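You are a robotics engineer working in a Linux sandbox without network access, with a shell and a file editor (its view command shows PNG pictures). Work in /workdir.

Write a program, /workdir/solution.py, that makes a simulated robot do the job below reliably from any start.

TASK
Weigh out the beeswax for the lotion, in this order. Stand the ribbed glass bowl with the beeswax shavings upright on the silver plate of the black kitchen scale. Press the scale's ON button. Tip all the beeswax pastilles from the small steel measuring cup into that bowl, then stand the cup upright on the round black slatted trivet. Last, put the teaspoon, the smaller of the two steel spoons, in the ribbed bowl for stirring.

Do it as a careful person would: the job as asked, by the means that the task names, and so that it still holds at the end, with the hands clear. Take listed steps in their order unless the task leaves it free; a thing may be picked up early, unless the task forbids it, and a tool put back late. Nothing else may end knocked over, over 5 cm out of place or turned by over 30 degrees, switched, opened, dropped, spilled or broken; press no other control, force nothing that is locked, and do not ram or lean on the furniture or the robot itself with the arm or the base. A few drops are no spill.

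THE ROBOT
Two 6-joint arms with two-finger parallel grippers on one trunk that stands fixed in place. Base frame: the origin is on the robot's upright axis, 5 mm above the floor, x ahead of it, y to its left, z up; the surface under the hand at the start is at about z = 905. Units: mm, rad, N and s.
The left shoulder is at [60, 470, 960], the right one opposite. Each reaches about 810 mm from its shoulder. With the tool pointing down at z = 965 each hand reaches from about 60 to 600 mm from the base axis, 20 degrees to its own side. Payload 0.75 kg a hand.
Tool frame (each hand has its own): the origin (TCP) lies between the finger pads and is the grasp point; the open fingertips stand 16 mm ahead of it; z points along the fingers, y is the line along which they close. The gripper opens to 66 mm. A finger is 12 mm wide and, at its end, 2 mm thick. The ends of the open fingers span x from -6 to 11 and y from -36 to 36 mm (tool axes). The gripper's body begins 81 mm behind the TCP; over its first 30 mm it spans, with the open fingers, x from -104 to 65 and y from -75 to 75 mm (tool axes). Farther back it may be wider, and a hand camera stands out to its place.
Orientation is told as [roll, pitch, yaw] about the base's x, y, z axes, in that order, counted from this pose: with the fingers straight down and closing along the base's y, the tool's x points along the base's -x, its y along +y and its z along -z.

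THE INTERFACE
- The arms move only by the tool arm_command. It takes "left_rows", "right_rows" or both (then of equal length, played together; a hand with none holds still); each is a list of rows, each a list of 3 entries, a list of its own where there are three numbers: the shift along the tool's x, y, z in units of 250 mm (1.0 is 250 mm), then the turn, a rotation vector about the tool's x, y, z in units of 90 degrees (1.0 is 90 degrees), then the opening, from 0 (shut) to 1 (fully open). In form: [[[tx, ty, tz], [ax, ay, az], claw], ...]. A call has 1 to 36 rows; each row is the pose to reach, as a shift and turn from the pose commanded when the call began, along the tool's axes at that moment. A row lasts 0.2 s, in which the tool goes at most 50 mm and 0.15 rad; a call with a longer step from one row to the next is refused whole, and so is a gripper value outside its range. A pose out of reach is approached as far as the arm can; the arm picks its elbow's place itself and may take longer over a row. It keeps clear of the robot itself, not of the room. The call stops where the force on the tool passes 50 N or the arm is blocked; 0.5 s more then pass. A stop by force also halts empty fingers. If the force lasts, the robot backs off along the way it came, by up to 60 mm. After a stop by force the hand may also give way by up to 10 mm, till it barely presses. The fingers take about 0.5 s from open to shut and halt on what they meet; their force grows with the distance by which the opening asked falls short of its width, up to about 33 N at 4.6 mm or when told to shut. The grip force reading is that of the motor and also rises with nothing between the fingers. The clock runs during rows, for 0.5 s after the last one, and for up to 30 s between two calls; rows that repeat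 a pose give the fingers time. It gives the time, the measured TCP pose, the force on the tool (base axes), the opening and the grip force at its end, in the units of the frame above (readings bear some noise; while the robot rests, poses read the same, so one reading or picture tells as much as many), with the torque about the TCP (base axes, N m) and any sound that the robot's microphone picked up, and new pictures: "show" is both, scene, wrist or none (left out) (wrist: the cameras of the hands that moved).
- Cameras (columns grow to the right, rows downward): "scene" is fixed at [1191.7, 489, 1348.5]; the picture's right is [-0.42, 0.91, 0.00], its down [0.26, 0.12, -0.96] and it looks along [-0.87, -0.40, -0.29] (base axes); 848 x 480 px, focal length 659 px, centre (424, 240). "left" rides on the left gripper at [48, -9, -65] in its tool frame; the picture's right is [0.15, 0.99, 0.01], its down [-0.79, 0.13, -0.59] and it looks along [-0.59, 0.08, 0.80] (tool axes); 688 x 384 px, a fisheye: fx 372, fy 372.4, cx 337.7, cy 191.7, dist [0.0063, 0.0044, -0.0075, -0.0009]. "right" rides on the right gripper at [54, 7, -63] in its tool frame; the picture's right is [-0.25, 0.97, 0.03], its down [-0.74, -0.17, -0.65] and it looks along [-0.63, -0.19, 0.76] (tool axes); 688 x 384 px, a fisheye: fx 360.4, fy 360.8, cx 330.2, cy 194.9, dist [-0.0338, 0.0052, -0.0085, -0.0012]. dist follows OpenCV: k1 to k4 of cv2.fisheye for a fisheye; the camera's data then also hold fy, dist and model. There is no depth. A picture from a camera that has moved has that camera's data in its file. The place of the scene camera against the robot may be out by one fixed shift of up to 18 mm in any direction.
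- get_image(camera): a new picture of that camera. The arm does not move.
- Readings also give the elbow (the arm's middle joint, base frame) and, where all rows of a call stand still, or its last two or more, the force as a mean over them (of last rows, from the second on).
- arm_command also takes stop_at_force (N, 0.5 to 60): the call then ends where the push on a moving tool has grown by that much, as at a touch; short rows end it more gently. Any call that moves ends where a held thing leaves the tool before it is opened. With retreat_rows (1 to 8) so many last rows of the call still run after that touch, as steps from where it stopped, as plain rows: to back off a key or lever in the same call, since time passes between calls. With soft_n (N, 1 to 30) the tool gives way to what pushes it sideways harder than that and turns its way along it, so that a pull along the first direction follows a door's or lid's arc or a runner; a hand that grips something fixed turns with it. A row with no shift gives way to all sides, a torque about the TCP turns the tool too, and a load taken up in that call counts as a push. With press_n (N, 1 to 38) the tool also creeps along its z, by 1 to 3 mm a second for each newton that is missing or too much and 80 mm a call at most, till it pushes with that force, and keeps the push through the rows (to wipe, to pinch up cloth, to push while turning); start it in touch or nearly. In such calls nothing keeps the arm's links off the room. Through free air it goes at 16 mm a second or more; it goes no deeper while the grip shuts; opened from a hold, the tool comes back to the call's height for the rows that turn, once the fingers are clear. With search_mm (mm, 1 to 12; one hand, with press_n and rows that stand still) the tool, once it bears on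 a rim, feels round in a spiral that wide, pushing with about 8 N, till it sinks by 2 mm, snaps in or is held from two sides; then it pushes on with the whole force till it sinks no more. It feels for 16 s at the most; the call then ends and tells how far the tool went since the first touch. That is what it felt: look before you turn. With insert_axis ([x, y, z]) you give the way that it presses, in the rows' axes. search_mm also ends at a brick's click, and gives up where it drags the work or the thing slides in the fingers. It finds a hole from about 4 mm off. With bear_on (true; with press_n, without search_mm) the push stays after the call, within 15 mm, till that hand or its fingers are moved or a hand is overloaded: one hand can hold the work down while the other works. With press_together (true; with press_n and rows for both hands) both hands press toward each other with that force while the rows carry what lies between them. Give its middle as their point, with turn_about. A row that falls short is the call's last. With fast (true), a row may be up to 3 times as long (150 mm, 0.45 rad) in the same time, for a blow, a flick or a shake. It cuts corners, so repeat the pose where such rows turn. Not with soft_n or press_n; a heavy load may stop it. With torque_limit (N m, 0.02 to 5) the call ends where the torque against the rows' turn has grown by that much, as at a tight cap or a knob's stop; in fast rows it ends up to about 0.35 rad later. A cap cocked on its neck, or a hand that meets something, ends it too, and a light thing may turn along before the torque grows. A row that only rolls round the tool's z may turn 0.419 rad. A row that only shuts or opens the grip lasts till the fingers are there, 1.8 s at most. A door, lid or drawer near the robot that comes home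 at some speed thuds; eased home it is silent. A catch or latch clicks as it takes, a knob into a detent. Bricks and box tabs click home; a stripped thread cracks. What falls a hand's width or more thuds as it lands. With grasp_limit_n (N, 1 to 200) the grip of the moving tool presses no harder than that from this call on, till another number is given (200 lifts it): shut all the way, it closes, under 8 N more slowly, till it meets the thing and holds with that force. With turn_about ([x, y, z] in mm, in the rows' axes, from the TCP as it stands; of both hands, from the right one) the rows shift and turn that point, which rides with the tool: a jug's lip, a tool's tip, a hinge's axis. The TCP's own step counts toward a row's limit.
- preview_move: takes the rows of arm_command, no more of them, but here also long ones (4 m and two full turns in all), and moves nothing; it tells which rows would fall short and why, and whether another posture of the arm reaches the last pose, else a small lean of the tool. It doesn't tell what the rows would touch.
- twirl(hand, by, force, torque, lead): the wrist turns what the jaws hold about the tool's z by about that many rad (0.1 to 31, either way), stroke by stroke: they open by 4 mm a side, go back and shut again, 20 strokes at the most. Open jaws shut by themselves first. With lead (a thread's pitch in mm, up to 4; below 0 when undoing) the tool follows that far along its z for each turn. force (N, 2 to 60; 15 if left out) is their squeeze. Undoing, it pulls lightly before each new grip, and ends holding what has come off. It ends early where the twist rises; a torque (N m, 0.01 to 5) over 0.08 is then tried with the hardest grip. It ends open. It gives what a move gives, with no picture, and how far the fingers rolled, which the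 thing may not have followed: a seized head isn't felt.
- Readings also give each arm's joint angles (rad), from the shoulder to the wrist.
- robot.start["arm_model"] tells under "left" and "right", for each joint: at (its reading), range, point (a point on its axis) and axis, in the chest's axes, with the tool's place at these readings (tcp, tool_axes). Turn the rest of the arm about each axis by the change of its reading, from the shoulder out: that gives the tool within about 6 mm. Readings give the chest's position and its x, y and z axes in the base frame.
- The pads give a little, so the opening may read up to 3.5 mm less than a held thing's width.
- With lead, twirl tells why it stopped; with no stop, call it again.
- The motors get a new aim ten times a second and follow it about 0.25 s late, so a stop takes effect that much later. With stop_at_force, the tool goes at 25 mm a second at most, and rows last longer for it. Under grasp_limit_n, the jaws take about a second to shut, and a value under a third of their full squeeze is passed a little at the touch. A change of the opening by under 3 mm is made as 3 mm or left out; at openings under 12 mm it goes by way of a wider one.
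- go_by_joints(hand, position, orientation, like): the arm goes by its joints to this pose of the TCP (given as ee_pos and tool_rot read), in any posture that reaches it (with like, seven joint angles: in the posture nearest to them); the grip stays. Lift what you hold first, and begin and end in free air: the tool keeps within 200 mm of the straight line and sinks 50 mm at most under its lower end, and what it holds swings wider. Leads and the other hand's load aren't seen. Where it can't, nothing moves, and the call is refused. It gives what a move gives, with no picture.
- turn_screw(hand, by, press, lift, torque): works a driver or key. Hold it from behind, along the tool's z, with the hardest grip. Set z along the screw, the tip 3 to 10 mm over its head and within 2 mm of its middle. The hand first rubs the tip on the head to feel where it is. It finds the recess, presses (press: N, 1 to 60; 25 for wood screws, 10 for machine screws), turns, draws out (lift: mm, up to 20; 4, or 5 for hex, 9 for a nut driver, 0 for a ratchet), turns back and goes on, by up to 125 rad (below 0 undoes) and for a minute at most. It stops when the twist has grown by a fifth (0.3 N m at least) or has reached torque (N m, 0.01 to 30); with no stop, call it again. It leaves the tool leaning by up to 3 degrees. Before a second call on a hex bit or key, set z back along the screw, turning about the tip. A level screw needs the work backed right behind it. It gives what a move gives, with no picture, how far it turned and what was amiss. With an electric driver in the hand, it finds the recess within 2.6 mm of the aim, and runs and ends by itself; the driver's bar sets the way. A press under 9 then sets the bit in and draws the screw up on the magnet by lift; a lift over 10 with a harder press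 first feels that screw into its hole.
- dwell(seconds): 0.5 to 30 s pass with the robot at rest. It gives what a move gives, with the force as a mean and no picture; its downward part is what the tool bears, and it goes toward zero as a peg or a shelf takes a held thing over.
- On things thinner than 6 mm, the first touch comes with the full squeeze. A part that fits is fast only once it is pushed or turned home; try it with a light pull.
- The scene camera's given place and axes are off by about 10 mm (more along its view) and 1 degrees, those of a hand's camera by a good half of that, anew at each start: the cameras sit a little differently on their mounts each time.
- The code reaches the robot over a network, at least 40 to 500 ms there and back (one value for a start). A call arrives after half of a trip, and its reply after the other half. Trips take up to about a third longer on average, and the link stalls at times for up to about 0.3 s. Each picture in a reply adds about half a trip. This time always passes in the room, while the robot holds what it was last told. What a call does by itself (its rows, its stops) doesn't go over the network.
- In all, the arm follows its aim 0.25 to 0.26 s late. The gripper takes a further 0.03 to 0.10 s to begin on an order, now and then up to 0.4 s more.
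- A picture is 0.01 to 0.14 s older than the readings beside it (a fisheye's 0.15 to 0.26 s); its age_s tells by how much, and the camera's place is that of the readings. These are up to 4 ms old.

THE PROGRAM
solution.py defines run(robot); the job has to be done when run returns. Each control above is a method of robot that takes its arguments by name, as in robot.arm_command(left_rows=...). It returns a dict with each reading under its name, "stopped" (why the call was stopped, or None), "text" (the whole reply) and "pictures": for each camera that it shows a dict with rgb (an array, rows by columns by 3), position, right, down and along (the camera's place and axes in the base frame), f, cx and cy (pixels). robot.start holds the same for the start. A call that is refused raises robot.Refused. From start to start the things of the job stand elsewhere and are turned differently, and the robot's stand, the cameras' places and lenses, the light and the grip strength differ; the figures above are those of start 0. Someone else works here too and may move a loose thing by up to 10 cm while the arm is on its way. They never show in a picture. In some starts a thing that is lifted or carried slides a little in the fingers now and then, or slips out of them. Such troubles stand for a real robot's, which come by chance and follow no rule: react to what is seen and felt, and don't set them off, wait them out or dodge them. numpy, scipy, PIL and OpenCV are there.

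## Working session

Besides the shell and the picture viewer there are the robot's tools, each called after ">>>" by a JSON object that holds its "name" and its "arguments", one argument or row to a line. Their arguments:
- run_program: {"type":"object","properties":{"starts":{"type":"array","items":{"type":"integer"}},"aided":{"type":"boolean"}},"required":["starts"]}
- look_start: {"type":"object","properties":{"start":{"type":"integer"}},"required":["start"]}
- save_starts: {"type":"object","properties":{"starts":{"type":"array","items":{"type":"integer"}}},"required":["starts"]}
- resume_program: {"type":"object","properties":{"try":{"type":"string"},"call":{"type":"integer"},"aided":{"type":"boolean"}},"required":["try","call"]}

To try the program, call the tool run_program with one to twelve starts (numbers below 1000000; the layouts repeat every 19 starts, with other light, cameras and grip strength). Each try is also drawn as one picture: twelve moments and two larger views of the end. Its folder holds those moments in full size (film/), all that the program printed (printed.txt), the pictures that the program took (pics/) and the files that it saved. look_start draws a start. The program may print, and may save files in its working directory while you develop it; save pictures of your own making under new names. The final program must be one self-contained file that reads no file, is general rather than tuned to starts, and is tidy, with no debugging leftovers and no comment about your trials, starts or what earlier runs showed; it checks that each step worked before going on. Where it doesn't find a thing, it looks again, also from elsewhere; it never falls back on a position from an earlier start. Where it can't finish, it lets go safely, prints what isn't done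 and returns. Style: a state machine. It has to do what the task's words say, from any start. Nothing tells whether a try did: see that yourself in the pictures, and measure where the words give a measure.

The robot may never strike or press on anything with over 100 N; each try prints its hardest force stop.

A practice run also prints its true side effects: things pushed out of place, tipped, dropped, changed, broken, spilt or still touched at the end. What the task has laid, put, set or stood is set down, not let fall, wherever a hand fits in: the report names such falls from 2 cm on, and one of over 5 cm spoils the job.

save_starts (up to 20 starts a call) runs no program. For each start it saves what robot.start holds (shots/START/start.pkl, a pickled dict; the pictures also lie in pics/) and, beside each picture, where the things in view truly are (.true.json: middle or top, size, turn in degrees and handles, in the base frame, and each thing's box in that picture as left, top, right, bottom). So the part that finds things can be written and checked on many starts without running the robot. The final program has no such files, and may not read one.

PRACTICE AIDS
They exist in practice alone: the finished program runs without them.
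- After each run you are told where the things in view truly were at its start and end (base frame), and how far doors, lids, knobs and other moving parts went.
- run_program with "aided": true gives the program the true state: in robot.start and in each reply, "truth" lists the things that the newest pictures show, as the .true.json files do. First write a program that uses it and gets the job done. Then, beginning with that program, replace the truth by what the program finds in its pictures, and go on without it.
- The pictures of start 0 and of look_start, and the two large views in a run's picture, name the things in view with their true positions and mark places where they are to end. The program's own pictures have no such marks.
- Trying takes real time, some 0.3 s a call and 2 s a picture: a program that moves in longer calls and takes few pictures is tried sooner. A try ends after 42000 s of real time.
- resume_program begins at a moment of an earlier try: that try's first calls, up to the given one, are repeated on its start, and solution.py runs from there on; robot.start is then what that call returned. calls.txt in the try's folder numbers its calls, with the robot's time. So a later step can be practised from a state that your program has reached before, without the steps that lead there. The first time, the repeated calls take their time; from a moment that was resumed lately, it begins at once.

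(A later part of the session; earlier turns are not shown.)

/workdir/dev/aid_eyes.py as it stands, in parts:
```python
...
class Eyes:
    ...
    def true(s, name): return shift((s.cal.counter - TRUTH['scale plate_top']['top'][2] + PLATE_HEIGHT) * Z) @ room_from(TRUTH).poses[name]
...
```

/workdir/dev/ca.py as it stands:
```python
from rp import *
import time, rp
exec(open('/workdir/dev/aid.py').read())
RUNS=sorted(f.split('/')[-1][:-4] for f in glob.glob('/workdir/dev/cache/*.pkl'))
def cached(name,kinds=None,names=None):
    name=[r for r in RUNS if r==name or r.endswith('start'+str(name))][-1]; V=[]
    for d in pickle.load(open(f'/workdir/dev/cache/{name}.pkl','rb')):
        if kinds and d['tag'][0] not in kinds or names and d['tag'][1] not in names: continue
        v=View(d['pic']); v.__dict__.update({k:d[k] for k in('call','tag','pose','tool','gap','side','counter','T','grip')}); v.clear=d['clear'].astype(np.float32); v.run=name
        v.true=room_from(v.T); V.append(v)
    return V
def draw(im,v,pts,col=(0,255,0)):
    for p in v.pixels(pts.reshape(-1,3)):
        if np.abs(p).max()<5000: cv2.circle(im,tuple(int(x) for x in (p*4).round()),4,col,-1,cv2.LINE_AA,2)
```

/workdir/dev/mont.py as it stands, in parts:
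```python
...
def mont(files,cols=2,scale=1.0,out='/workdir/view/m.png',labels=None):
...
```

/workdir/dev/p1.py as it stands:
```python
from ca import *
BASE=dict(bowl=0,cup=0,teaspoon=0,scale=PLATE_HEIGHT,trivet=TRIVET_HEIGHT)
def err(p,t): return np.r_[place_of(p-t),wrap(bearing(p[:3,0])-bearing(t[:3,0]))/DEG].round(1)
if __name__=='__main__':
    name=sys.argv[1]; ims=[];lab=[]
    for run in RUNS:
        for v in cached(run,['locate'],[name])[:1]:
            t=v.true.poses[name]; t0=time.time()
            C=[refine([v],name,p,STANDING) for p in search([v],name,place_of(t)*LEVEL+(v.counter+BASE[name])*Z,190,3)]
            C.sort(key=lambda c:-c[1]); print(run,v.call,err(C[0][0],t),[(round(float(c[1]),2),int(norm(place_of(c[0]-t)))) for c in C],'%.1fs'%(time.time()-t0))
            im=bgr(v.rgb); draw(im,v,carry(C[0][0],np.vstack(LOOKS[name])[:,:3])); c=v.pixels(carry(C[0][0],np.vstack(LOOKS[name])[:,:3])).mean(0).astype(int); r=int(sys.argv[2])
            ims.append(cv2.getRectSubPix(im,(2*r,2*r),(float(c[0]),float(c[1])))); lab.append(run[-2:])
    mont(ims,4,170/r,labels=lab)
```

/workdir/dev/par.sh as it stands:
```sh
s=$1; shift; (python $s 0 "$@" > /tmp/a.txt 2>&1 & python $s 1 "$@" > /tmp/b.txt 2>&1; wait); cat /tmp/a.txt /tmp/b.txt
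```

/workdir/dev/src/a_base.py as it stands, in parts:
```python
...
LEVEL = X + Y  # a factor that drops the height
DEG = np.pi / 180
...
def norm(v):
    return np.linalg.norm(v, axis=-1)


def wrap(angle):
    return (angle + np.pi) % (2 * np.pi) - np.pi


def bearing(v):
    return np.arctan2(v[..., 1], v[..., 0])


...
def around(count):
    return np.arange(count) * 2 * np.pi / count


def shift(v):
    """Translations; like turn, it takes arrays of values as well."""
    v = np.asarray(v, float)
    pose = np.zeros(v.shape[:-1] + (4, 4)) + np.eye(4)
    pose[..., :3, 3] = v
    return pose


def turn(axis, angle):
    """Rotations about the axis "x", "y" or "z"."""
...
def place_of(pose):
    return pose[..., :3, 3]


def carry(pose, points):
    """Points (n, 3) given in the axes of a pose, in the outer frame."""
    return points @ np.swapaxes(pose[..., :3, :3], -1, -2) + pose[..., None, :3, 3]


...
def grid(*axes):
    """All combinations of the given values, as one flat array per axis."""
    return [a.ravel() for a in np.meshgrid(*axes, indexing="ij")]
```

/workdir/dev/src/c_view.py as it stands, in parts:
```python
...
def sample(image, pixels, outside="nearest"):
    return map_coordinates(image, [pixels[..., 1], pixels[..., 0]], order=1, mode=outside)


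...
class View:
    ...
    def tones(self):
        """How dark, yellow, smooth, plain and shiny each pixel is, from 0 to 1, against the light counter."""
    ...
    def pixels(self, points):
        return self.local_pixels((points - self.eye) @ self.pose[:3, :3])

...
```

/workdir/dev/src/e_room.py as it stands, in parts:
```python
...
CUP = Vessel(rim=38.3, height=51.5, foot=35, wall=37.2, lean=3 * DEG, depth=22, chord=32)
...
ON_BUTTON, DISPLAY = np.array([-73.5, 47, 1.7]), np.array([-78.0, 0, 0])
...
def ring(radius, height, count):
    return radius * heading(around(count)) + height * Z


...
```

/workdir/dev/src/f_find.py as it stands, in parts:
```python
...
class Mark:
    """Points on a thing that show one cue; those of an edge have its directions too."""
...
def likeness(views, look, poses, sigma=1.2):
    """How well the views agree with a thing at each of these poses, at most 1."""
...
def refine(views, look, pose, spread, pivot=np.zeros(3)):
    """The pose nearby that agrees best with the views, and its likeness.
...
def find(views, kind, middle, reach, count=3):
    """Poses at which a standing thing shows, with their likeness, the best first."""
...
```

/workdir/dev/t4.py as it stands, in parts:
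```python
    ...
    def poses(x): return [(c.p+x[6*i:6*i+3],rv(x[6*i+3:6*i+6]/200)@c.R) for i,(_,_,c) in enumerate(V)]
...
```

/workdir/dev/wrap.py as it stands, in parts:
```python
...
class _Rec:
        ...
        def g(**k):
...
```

View /workdir/view/m.png

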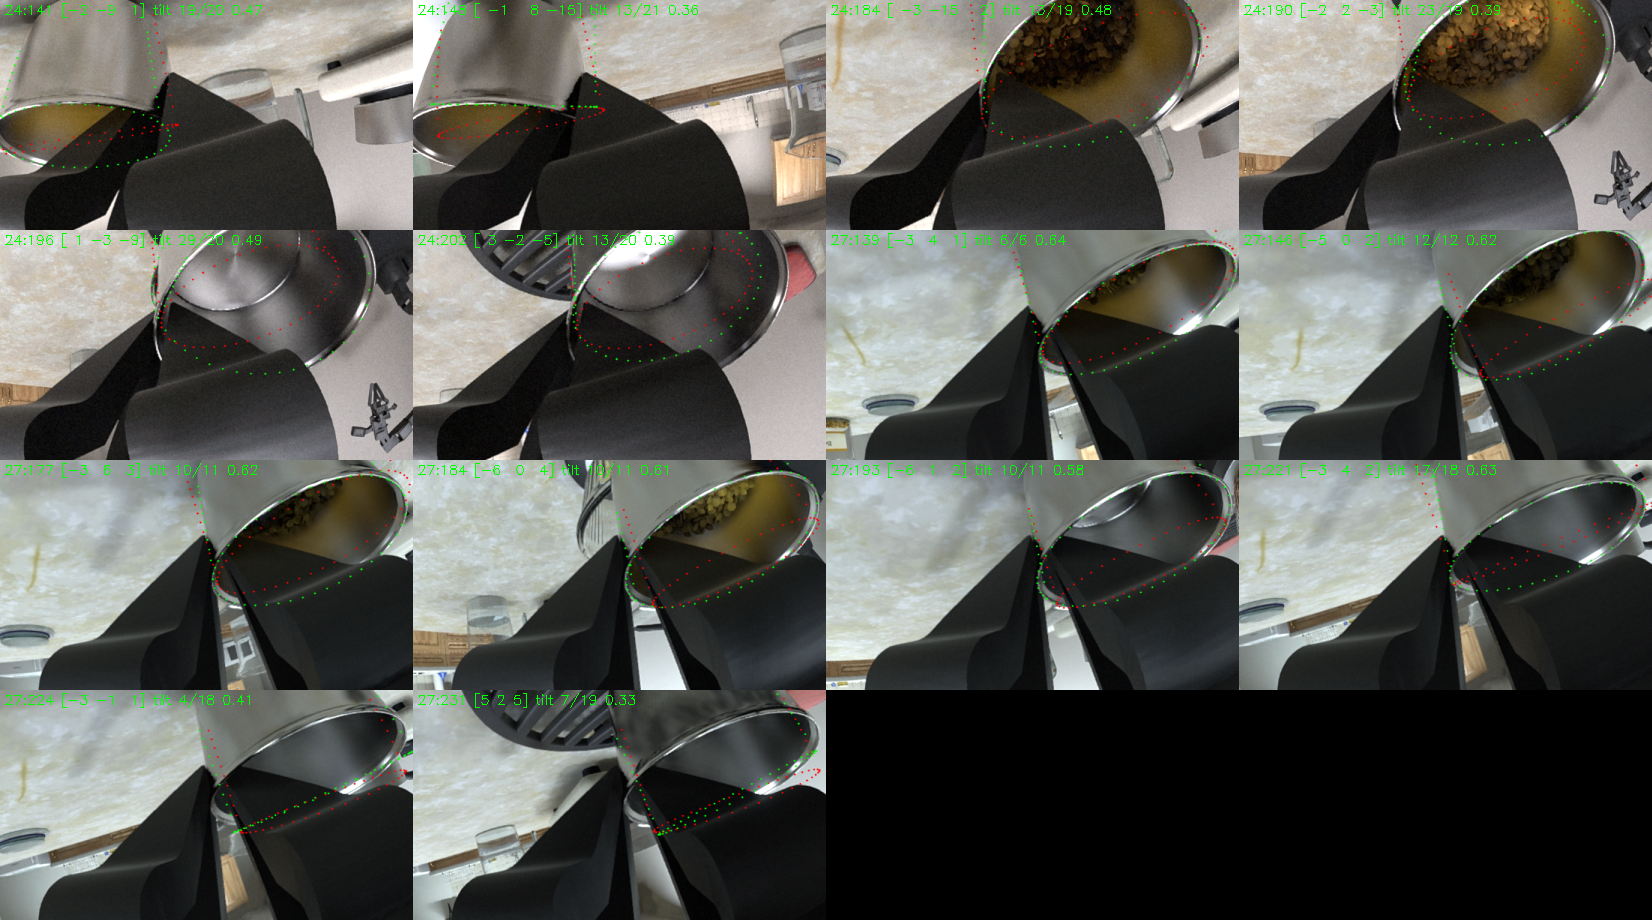

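```bash
cd /workdir/dev && cat > q7.py <<'E'
from p1 import *
for run in RUNS[int(sys.argv[1])::2]:
    V=cached(run,['locate','held','scene']); out=[]
    for name,held in (('scale','bowl'),('bowl','cup'),('trivet','cup'),('bowl','teaspoon')):
        H=[i for i,v in enumerate(V) if v.tag==('held',held)]
        if not H: continue
        L=[i for i,v in enumerate(V) if v.tag==('locate',name) and i<H[-1]]
        i=L[-1]; H=[h for h in H if h>i]; j=H[-1] if name!='bowl' else H[1]
        a,b=V[i+1],V[j+1]; t=V[i].true.poses[name]
        p,s=refine([a],LOOKS[name],t,np.array([14,14,14,0,0,.03]))
        out.append('%s %.2f>%.2f off %.2f d%2.0f'%(name[:3],s,likeness([b],LOOKS[name],p[None])[0],likeness([b],LOOKS[name],shift(ring(40,0,8))@p).max(),norm(place_of(p-t))))
    print(run[-2:],' | '.join(out))
E
sh par.sh q7.py
cat > q8.py <<'E'
from p1 import *
for run in RUNS[int(sys.argv[1])::2]:
    V=cached(run,['survey'])+cached(run,['locate'],['bowl'])[:1]+cached(run,['locate'],['teaspoon'])[:1]; o=np.array(V[-1].true.others)[:,:2]; b=V[0].true.poses['bowl']
    C=find(V,'plain bowl',place_of(b)*LEVEL+V[0].counter*Z,300,6)
    print(run[-2:],' '.join('%.2f'%s+('!' if norm(o-p[:2,3]).min()<22 else '(b%d)'%norm(place_of(p-b))) for p,s in C))
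E
sh par.sh q8.py
cat > q9.py <<'E'
from p1 import *
ims=[];lab=[]
for run in ('20','27','31','23'):
    for v in cached(run,['pair'],['cup'])[:1]+cached(run,['spoon_in'])[:1]+cached(run,['display'])[:2]:
        ims.append(bgr(v.rgb)); lab.append(f'{run} {v.call} {v.tag[0]}')
mont(ims,4,0.6,labels=lab)
E
python q9.py
```

```text
20 sca 0.19>0.14 off 0.11 d14 | bow 0.18>0.17 off 0.10 d11 | tri 0.18>0.16 off 0.13 d16 | bow 0.19>0.19 off 0.11 d11
31 sca 0.19>0.15 off 0.12 d22 | bow 0.18>0.18 off 0.12 d18 | tri 0.18>0.16 off 0.16 d23 | bow 0.18>0.18 off 0.13 d18
21 sca 0.25>0.17 off 0.11 d10 | bow 0.23>0.23 off 0.11 d 8 | tri 0.18>0.16 off 0.14 d10 | bow 0.24>0.23 off 0.12 d 7
23 sca 0.28>0.17 off 0.11 d21 | bow 0.27>0.22 off 0.10 d20 | tri 0.19>0.16 off 0.14 d25 | bow 0.29>0.29 off 0.13 d21
25 sca 0.14>0.12 off 0.12 d10 | bow 0.18>0.19 off 0.13 d28 | tri 0.18>0.17 off 0.15 d26 | bow 0.20>0.20 off 0.14 d31
28 sca 0.19>0.15 off 0.13 d27 | bow 0.17>0.16 off 0.10 d23 | tri 0.23>0.20 off 0.17 d23 | bow 0.17>0.17 off 0.13 d21
27 sca 0.17>0.14 off 0.12 d18 | bow 0.16>0.16 off 0.11 d16 | tri 0.20>0.16 off 0.15 d18 | bow 0.16>0.16 off 0.12 d17
19 sca 0.18>0.15 off 0.10 d 9 | bow 0.16>0.15 off 0.10 d 8 | tri 0.20>0.17 off 0.14 d 7 | bow 0.17>0.16 off 0.10 d 8
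22 sca 0.26>0.19 off 0.13 d17 | bow 0.24>0.20 off 0.10 d12 | tri 0.23>0.20 off 0.19 d15 | bow 0.26>0.25 off 0.13 d12
24 sca 0.15>0.13 off 0.12 d11 | bow 0.15>0.15 off 0.11 d11 | tri 0.20>0.17 off 0.15 d16 | bow 0.15>0.15 off 0.11 d12
26 sca 0.19>0.16 off 0.12 d17 | bow 0.18>0.14 off 0.11 d19 | tri 0.24>0.24 off 0.18 d18
20 0.44! 0.41! 0.24(b162) 0.23(b9) 0.17(b165) 0.16(b255)
31 0.58! 0.55! 0.54! 0.18(b198) 0.16(b5) 0.16(b257)
21 0.45! 0.44! 0.24(b188) 0.21(b214) 0.20(b14) 0.12(b262)
23 0.48! 0.45! 0.22(b176) 0.18(b207) 0.18(b7) 0.10(b242)
25 0.56! 0.51! 0.25(b244) 0.20(b6) 0.19(b33) 0.16(b276)
28 0.53! 0.48! 0.34(b193) 0.24(b215) 0.21(b24) 0.19(b10)
27 0.45! 0.42! 0.24(b199) 0.22(b219) 0.19(b6) 0.17(b29)
19 0.43! 0.36! 0.21(b13) 0.20(b152) 0.14(b214) 0.14(b174)
22 0.53! 0.48! 0.23(b166) 0.22(b202) 0.18(b5) 0.14(b253)
24 0.51! 0.46! 0.39(b314) 0.22(b159) 0.15(b210) 0.14(b11)
26 0.47! 0.42! 0.26(b28) 0.26(b239) 0.24(b8) 0.15(b171)
```

View /workdir/view/m.png

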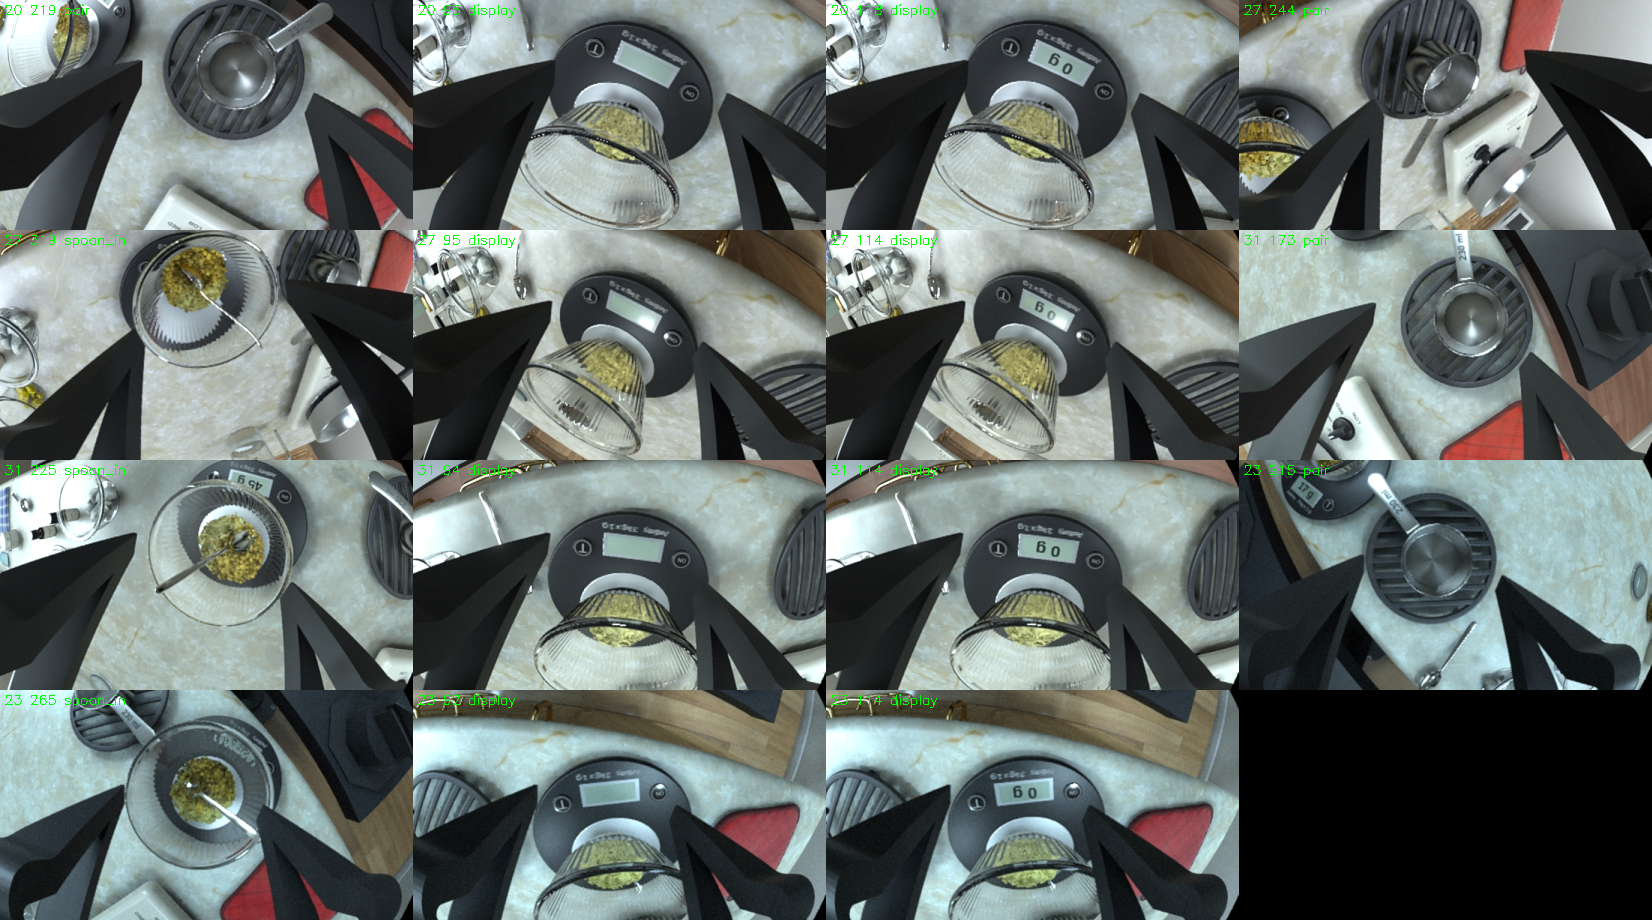

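```bash
cd /workdir/dev && cat > q10.py <<'E'
from p1 import *
for run in RUNS[int(sys.argv[1])::2]:
    V=cached(run,['display','pair','spoon_in','locate']); out=[]
    def get(v,name): 
        t=v.true.poses[name]; return refine([v],LOOKS[name],shift((v.counter-v.true.counter)*Z)@t,STANDING*[1.5,1.5,1,1,1,1])[0]
    for v in V:
        if v.tag[0]=='display':
            p=get(v,'scale'); g=sample(v.gray,v.pixels(carry(p,DISPLAY+np.transpose(grid(np.arange(-4,5),np.arange(-18,18.1,.5),[0]))))).reshape(9,-1).mean(0)
            out.append('D%.2f'%(np.percentile(g,70)-g.min()))
        if v.tag==('pair','cup') or v.tag==('locate','cup') and 'L' not in str(out):
            p=get(v,'cup'); pts=np.transpose(grid(np.arange(-30,31),np.arange(-30,31),[CUP.height])); pts=pts[norm(pts*LEVEL)<31]
            out.append(v.tag[0][0].upper()+'%d'%(sample(v.tones[...,1],v.pixels(carry(p,pts)))>.6).sum())
        if v.tag[0]=='spoon_in':
            T=v.T['teaspoon']; out.append('S%s %s'%((turn('z',-T['yaw']*DEG)[:3,:3]@(np.array(T['centre'])-place_of(v.true.poses['bowl']))).round(),T.get('tilt')))
    print(run[-2:],' '.join(out))
E
sh par.sh q10.py
```

```text
20 D0.08 D0.84 L2656 P0
31 D0.04 D0.95 L2509 P0 S[-17.   0.  54.] 42 D0.85
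21 D0.01 D0.97 L2671 P0 S[-19.  -5.  54.] 42 D0.87
23 D0.09 D0.90 L1991 P0 S[-18.  -0.  54.] 43 D0.86
25 D0.02 D0.95 L2196 P0 S[-18.   2.  54.] 43 D0.92
28 D0.06 D0.74 L2479 P0 S[-17.   2.  53.] 42 D0.97
27 D0.21 D0.88 L2557 P0 S[-18.  -7.  55.] 93 D0.18
19 D0.04 D0.85 L2616 P0 S[-18.   1.  54.] 43 D0.70
22 D0.01 D1.04 L2560 P0 S[-18.  -4.  54.] 43 D0.99
24 D0.03 D0.87 L2512 P0 S[-19.   0.  53.] 43 D0.86
26 D0.04 D0.97 L2505
```

```bash
cd /workdir/dev && cat > q9.py <<'E'
from p1 import *
ims=[];lab=[]
for v in cached('27',['display']):
    t=v.true.poses['scale']; p,s=refine([v],LOOKS['scale'],shift((v.counter-v.true.counter)*Z)@t,STANDING*[1.5,1.5,1,1,1,1]); im=bgr(v.rgb); draw(im,v,carry(p,np.vstack([m.points for m in LOOKS['scale']])))
    ims.append(im); lab.append(f'{v.call} {s:.2f} {err(p,t)}')
mont(ims,3,0.7,labels=lab)
E
python q9.py
cat > q11.py <<'E'
from p1 import *
h=LOOKS['teaspoon'][1]; n=len(h.points)//2; i=np.arange(2*n)%n
L=[Mark(EDGE,1,h.points[m],h.tangents[m]) for m in (i<4,(i>=4)&(i<9),i>=9)]+[replace(LOOKS['teaspoon'][3],weight=1)]
for run in RUNS[int(sys.argv[1])::2]:
    out=[]
    for v in cached(run,['spoon_in'])+cached(run,['locate','pair'],['bowl'])[1:]:
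        t=v.true.poses['bowl']; b=refine([v],LOOKS['bowl'],shift((v.counter-v.true.counter)*Z)@t,STANDING*[1.5,1.5,1,1,1,1])[0]
        az,y=grid(around(180),[-4,0,4])
        P=b@turn('z',az)@shift([-22.8,0,48.9]+y[:,None]*Y)@turn('y',43*DEG)
        p,s=refine([v],L,P[likeness([v],L,P,2).argmax()],np.array([2,2,2,0,.03,.05]))
        out.append('%s %.2f'%(v.tag[0][0],s)+(' (%d)'%(wrap(bearing(p[:3,0])-v.T['teaspoon']['yaw']*DEG)/DEG) if v.tag[0]=='spoon_in' else ''))
    print(run[-2:],' '.join(out))
E
sh par.sh q11.py
```

```text
20 p 0.27 l 0.12 l 0.32
31 s 0.60 (0) p 0.10 l 0.07 l 0.11
21 s 0.43 (0) p 0.11 l 0.17 l 0.15
23 s 0.67 (4) p 0.08 l 0.14 l 0.16
25 s 0.76 (1) p 0.17 l 0.12 l 0.17
28 s 0.49 (0) p 0.19 l 0.18 l 0.24
27 s 0.52 (14) p 0.15 l 0.14 l 0.10 l 0.19
19 s 0.54 (3) p 0.43 l 0.12 l 0.15
22 s 0.73 (1) p 0.09 l 0.25 l 0.22
24 s 0.66 (0) p 0.17 l 0.17 l 0.18
26 p 0.48 l 0.13
```

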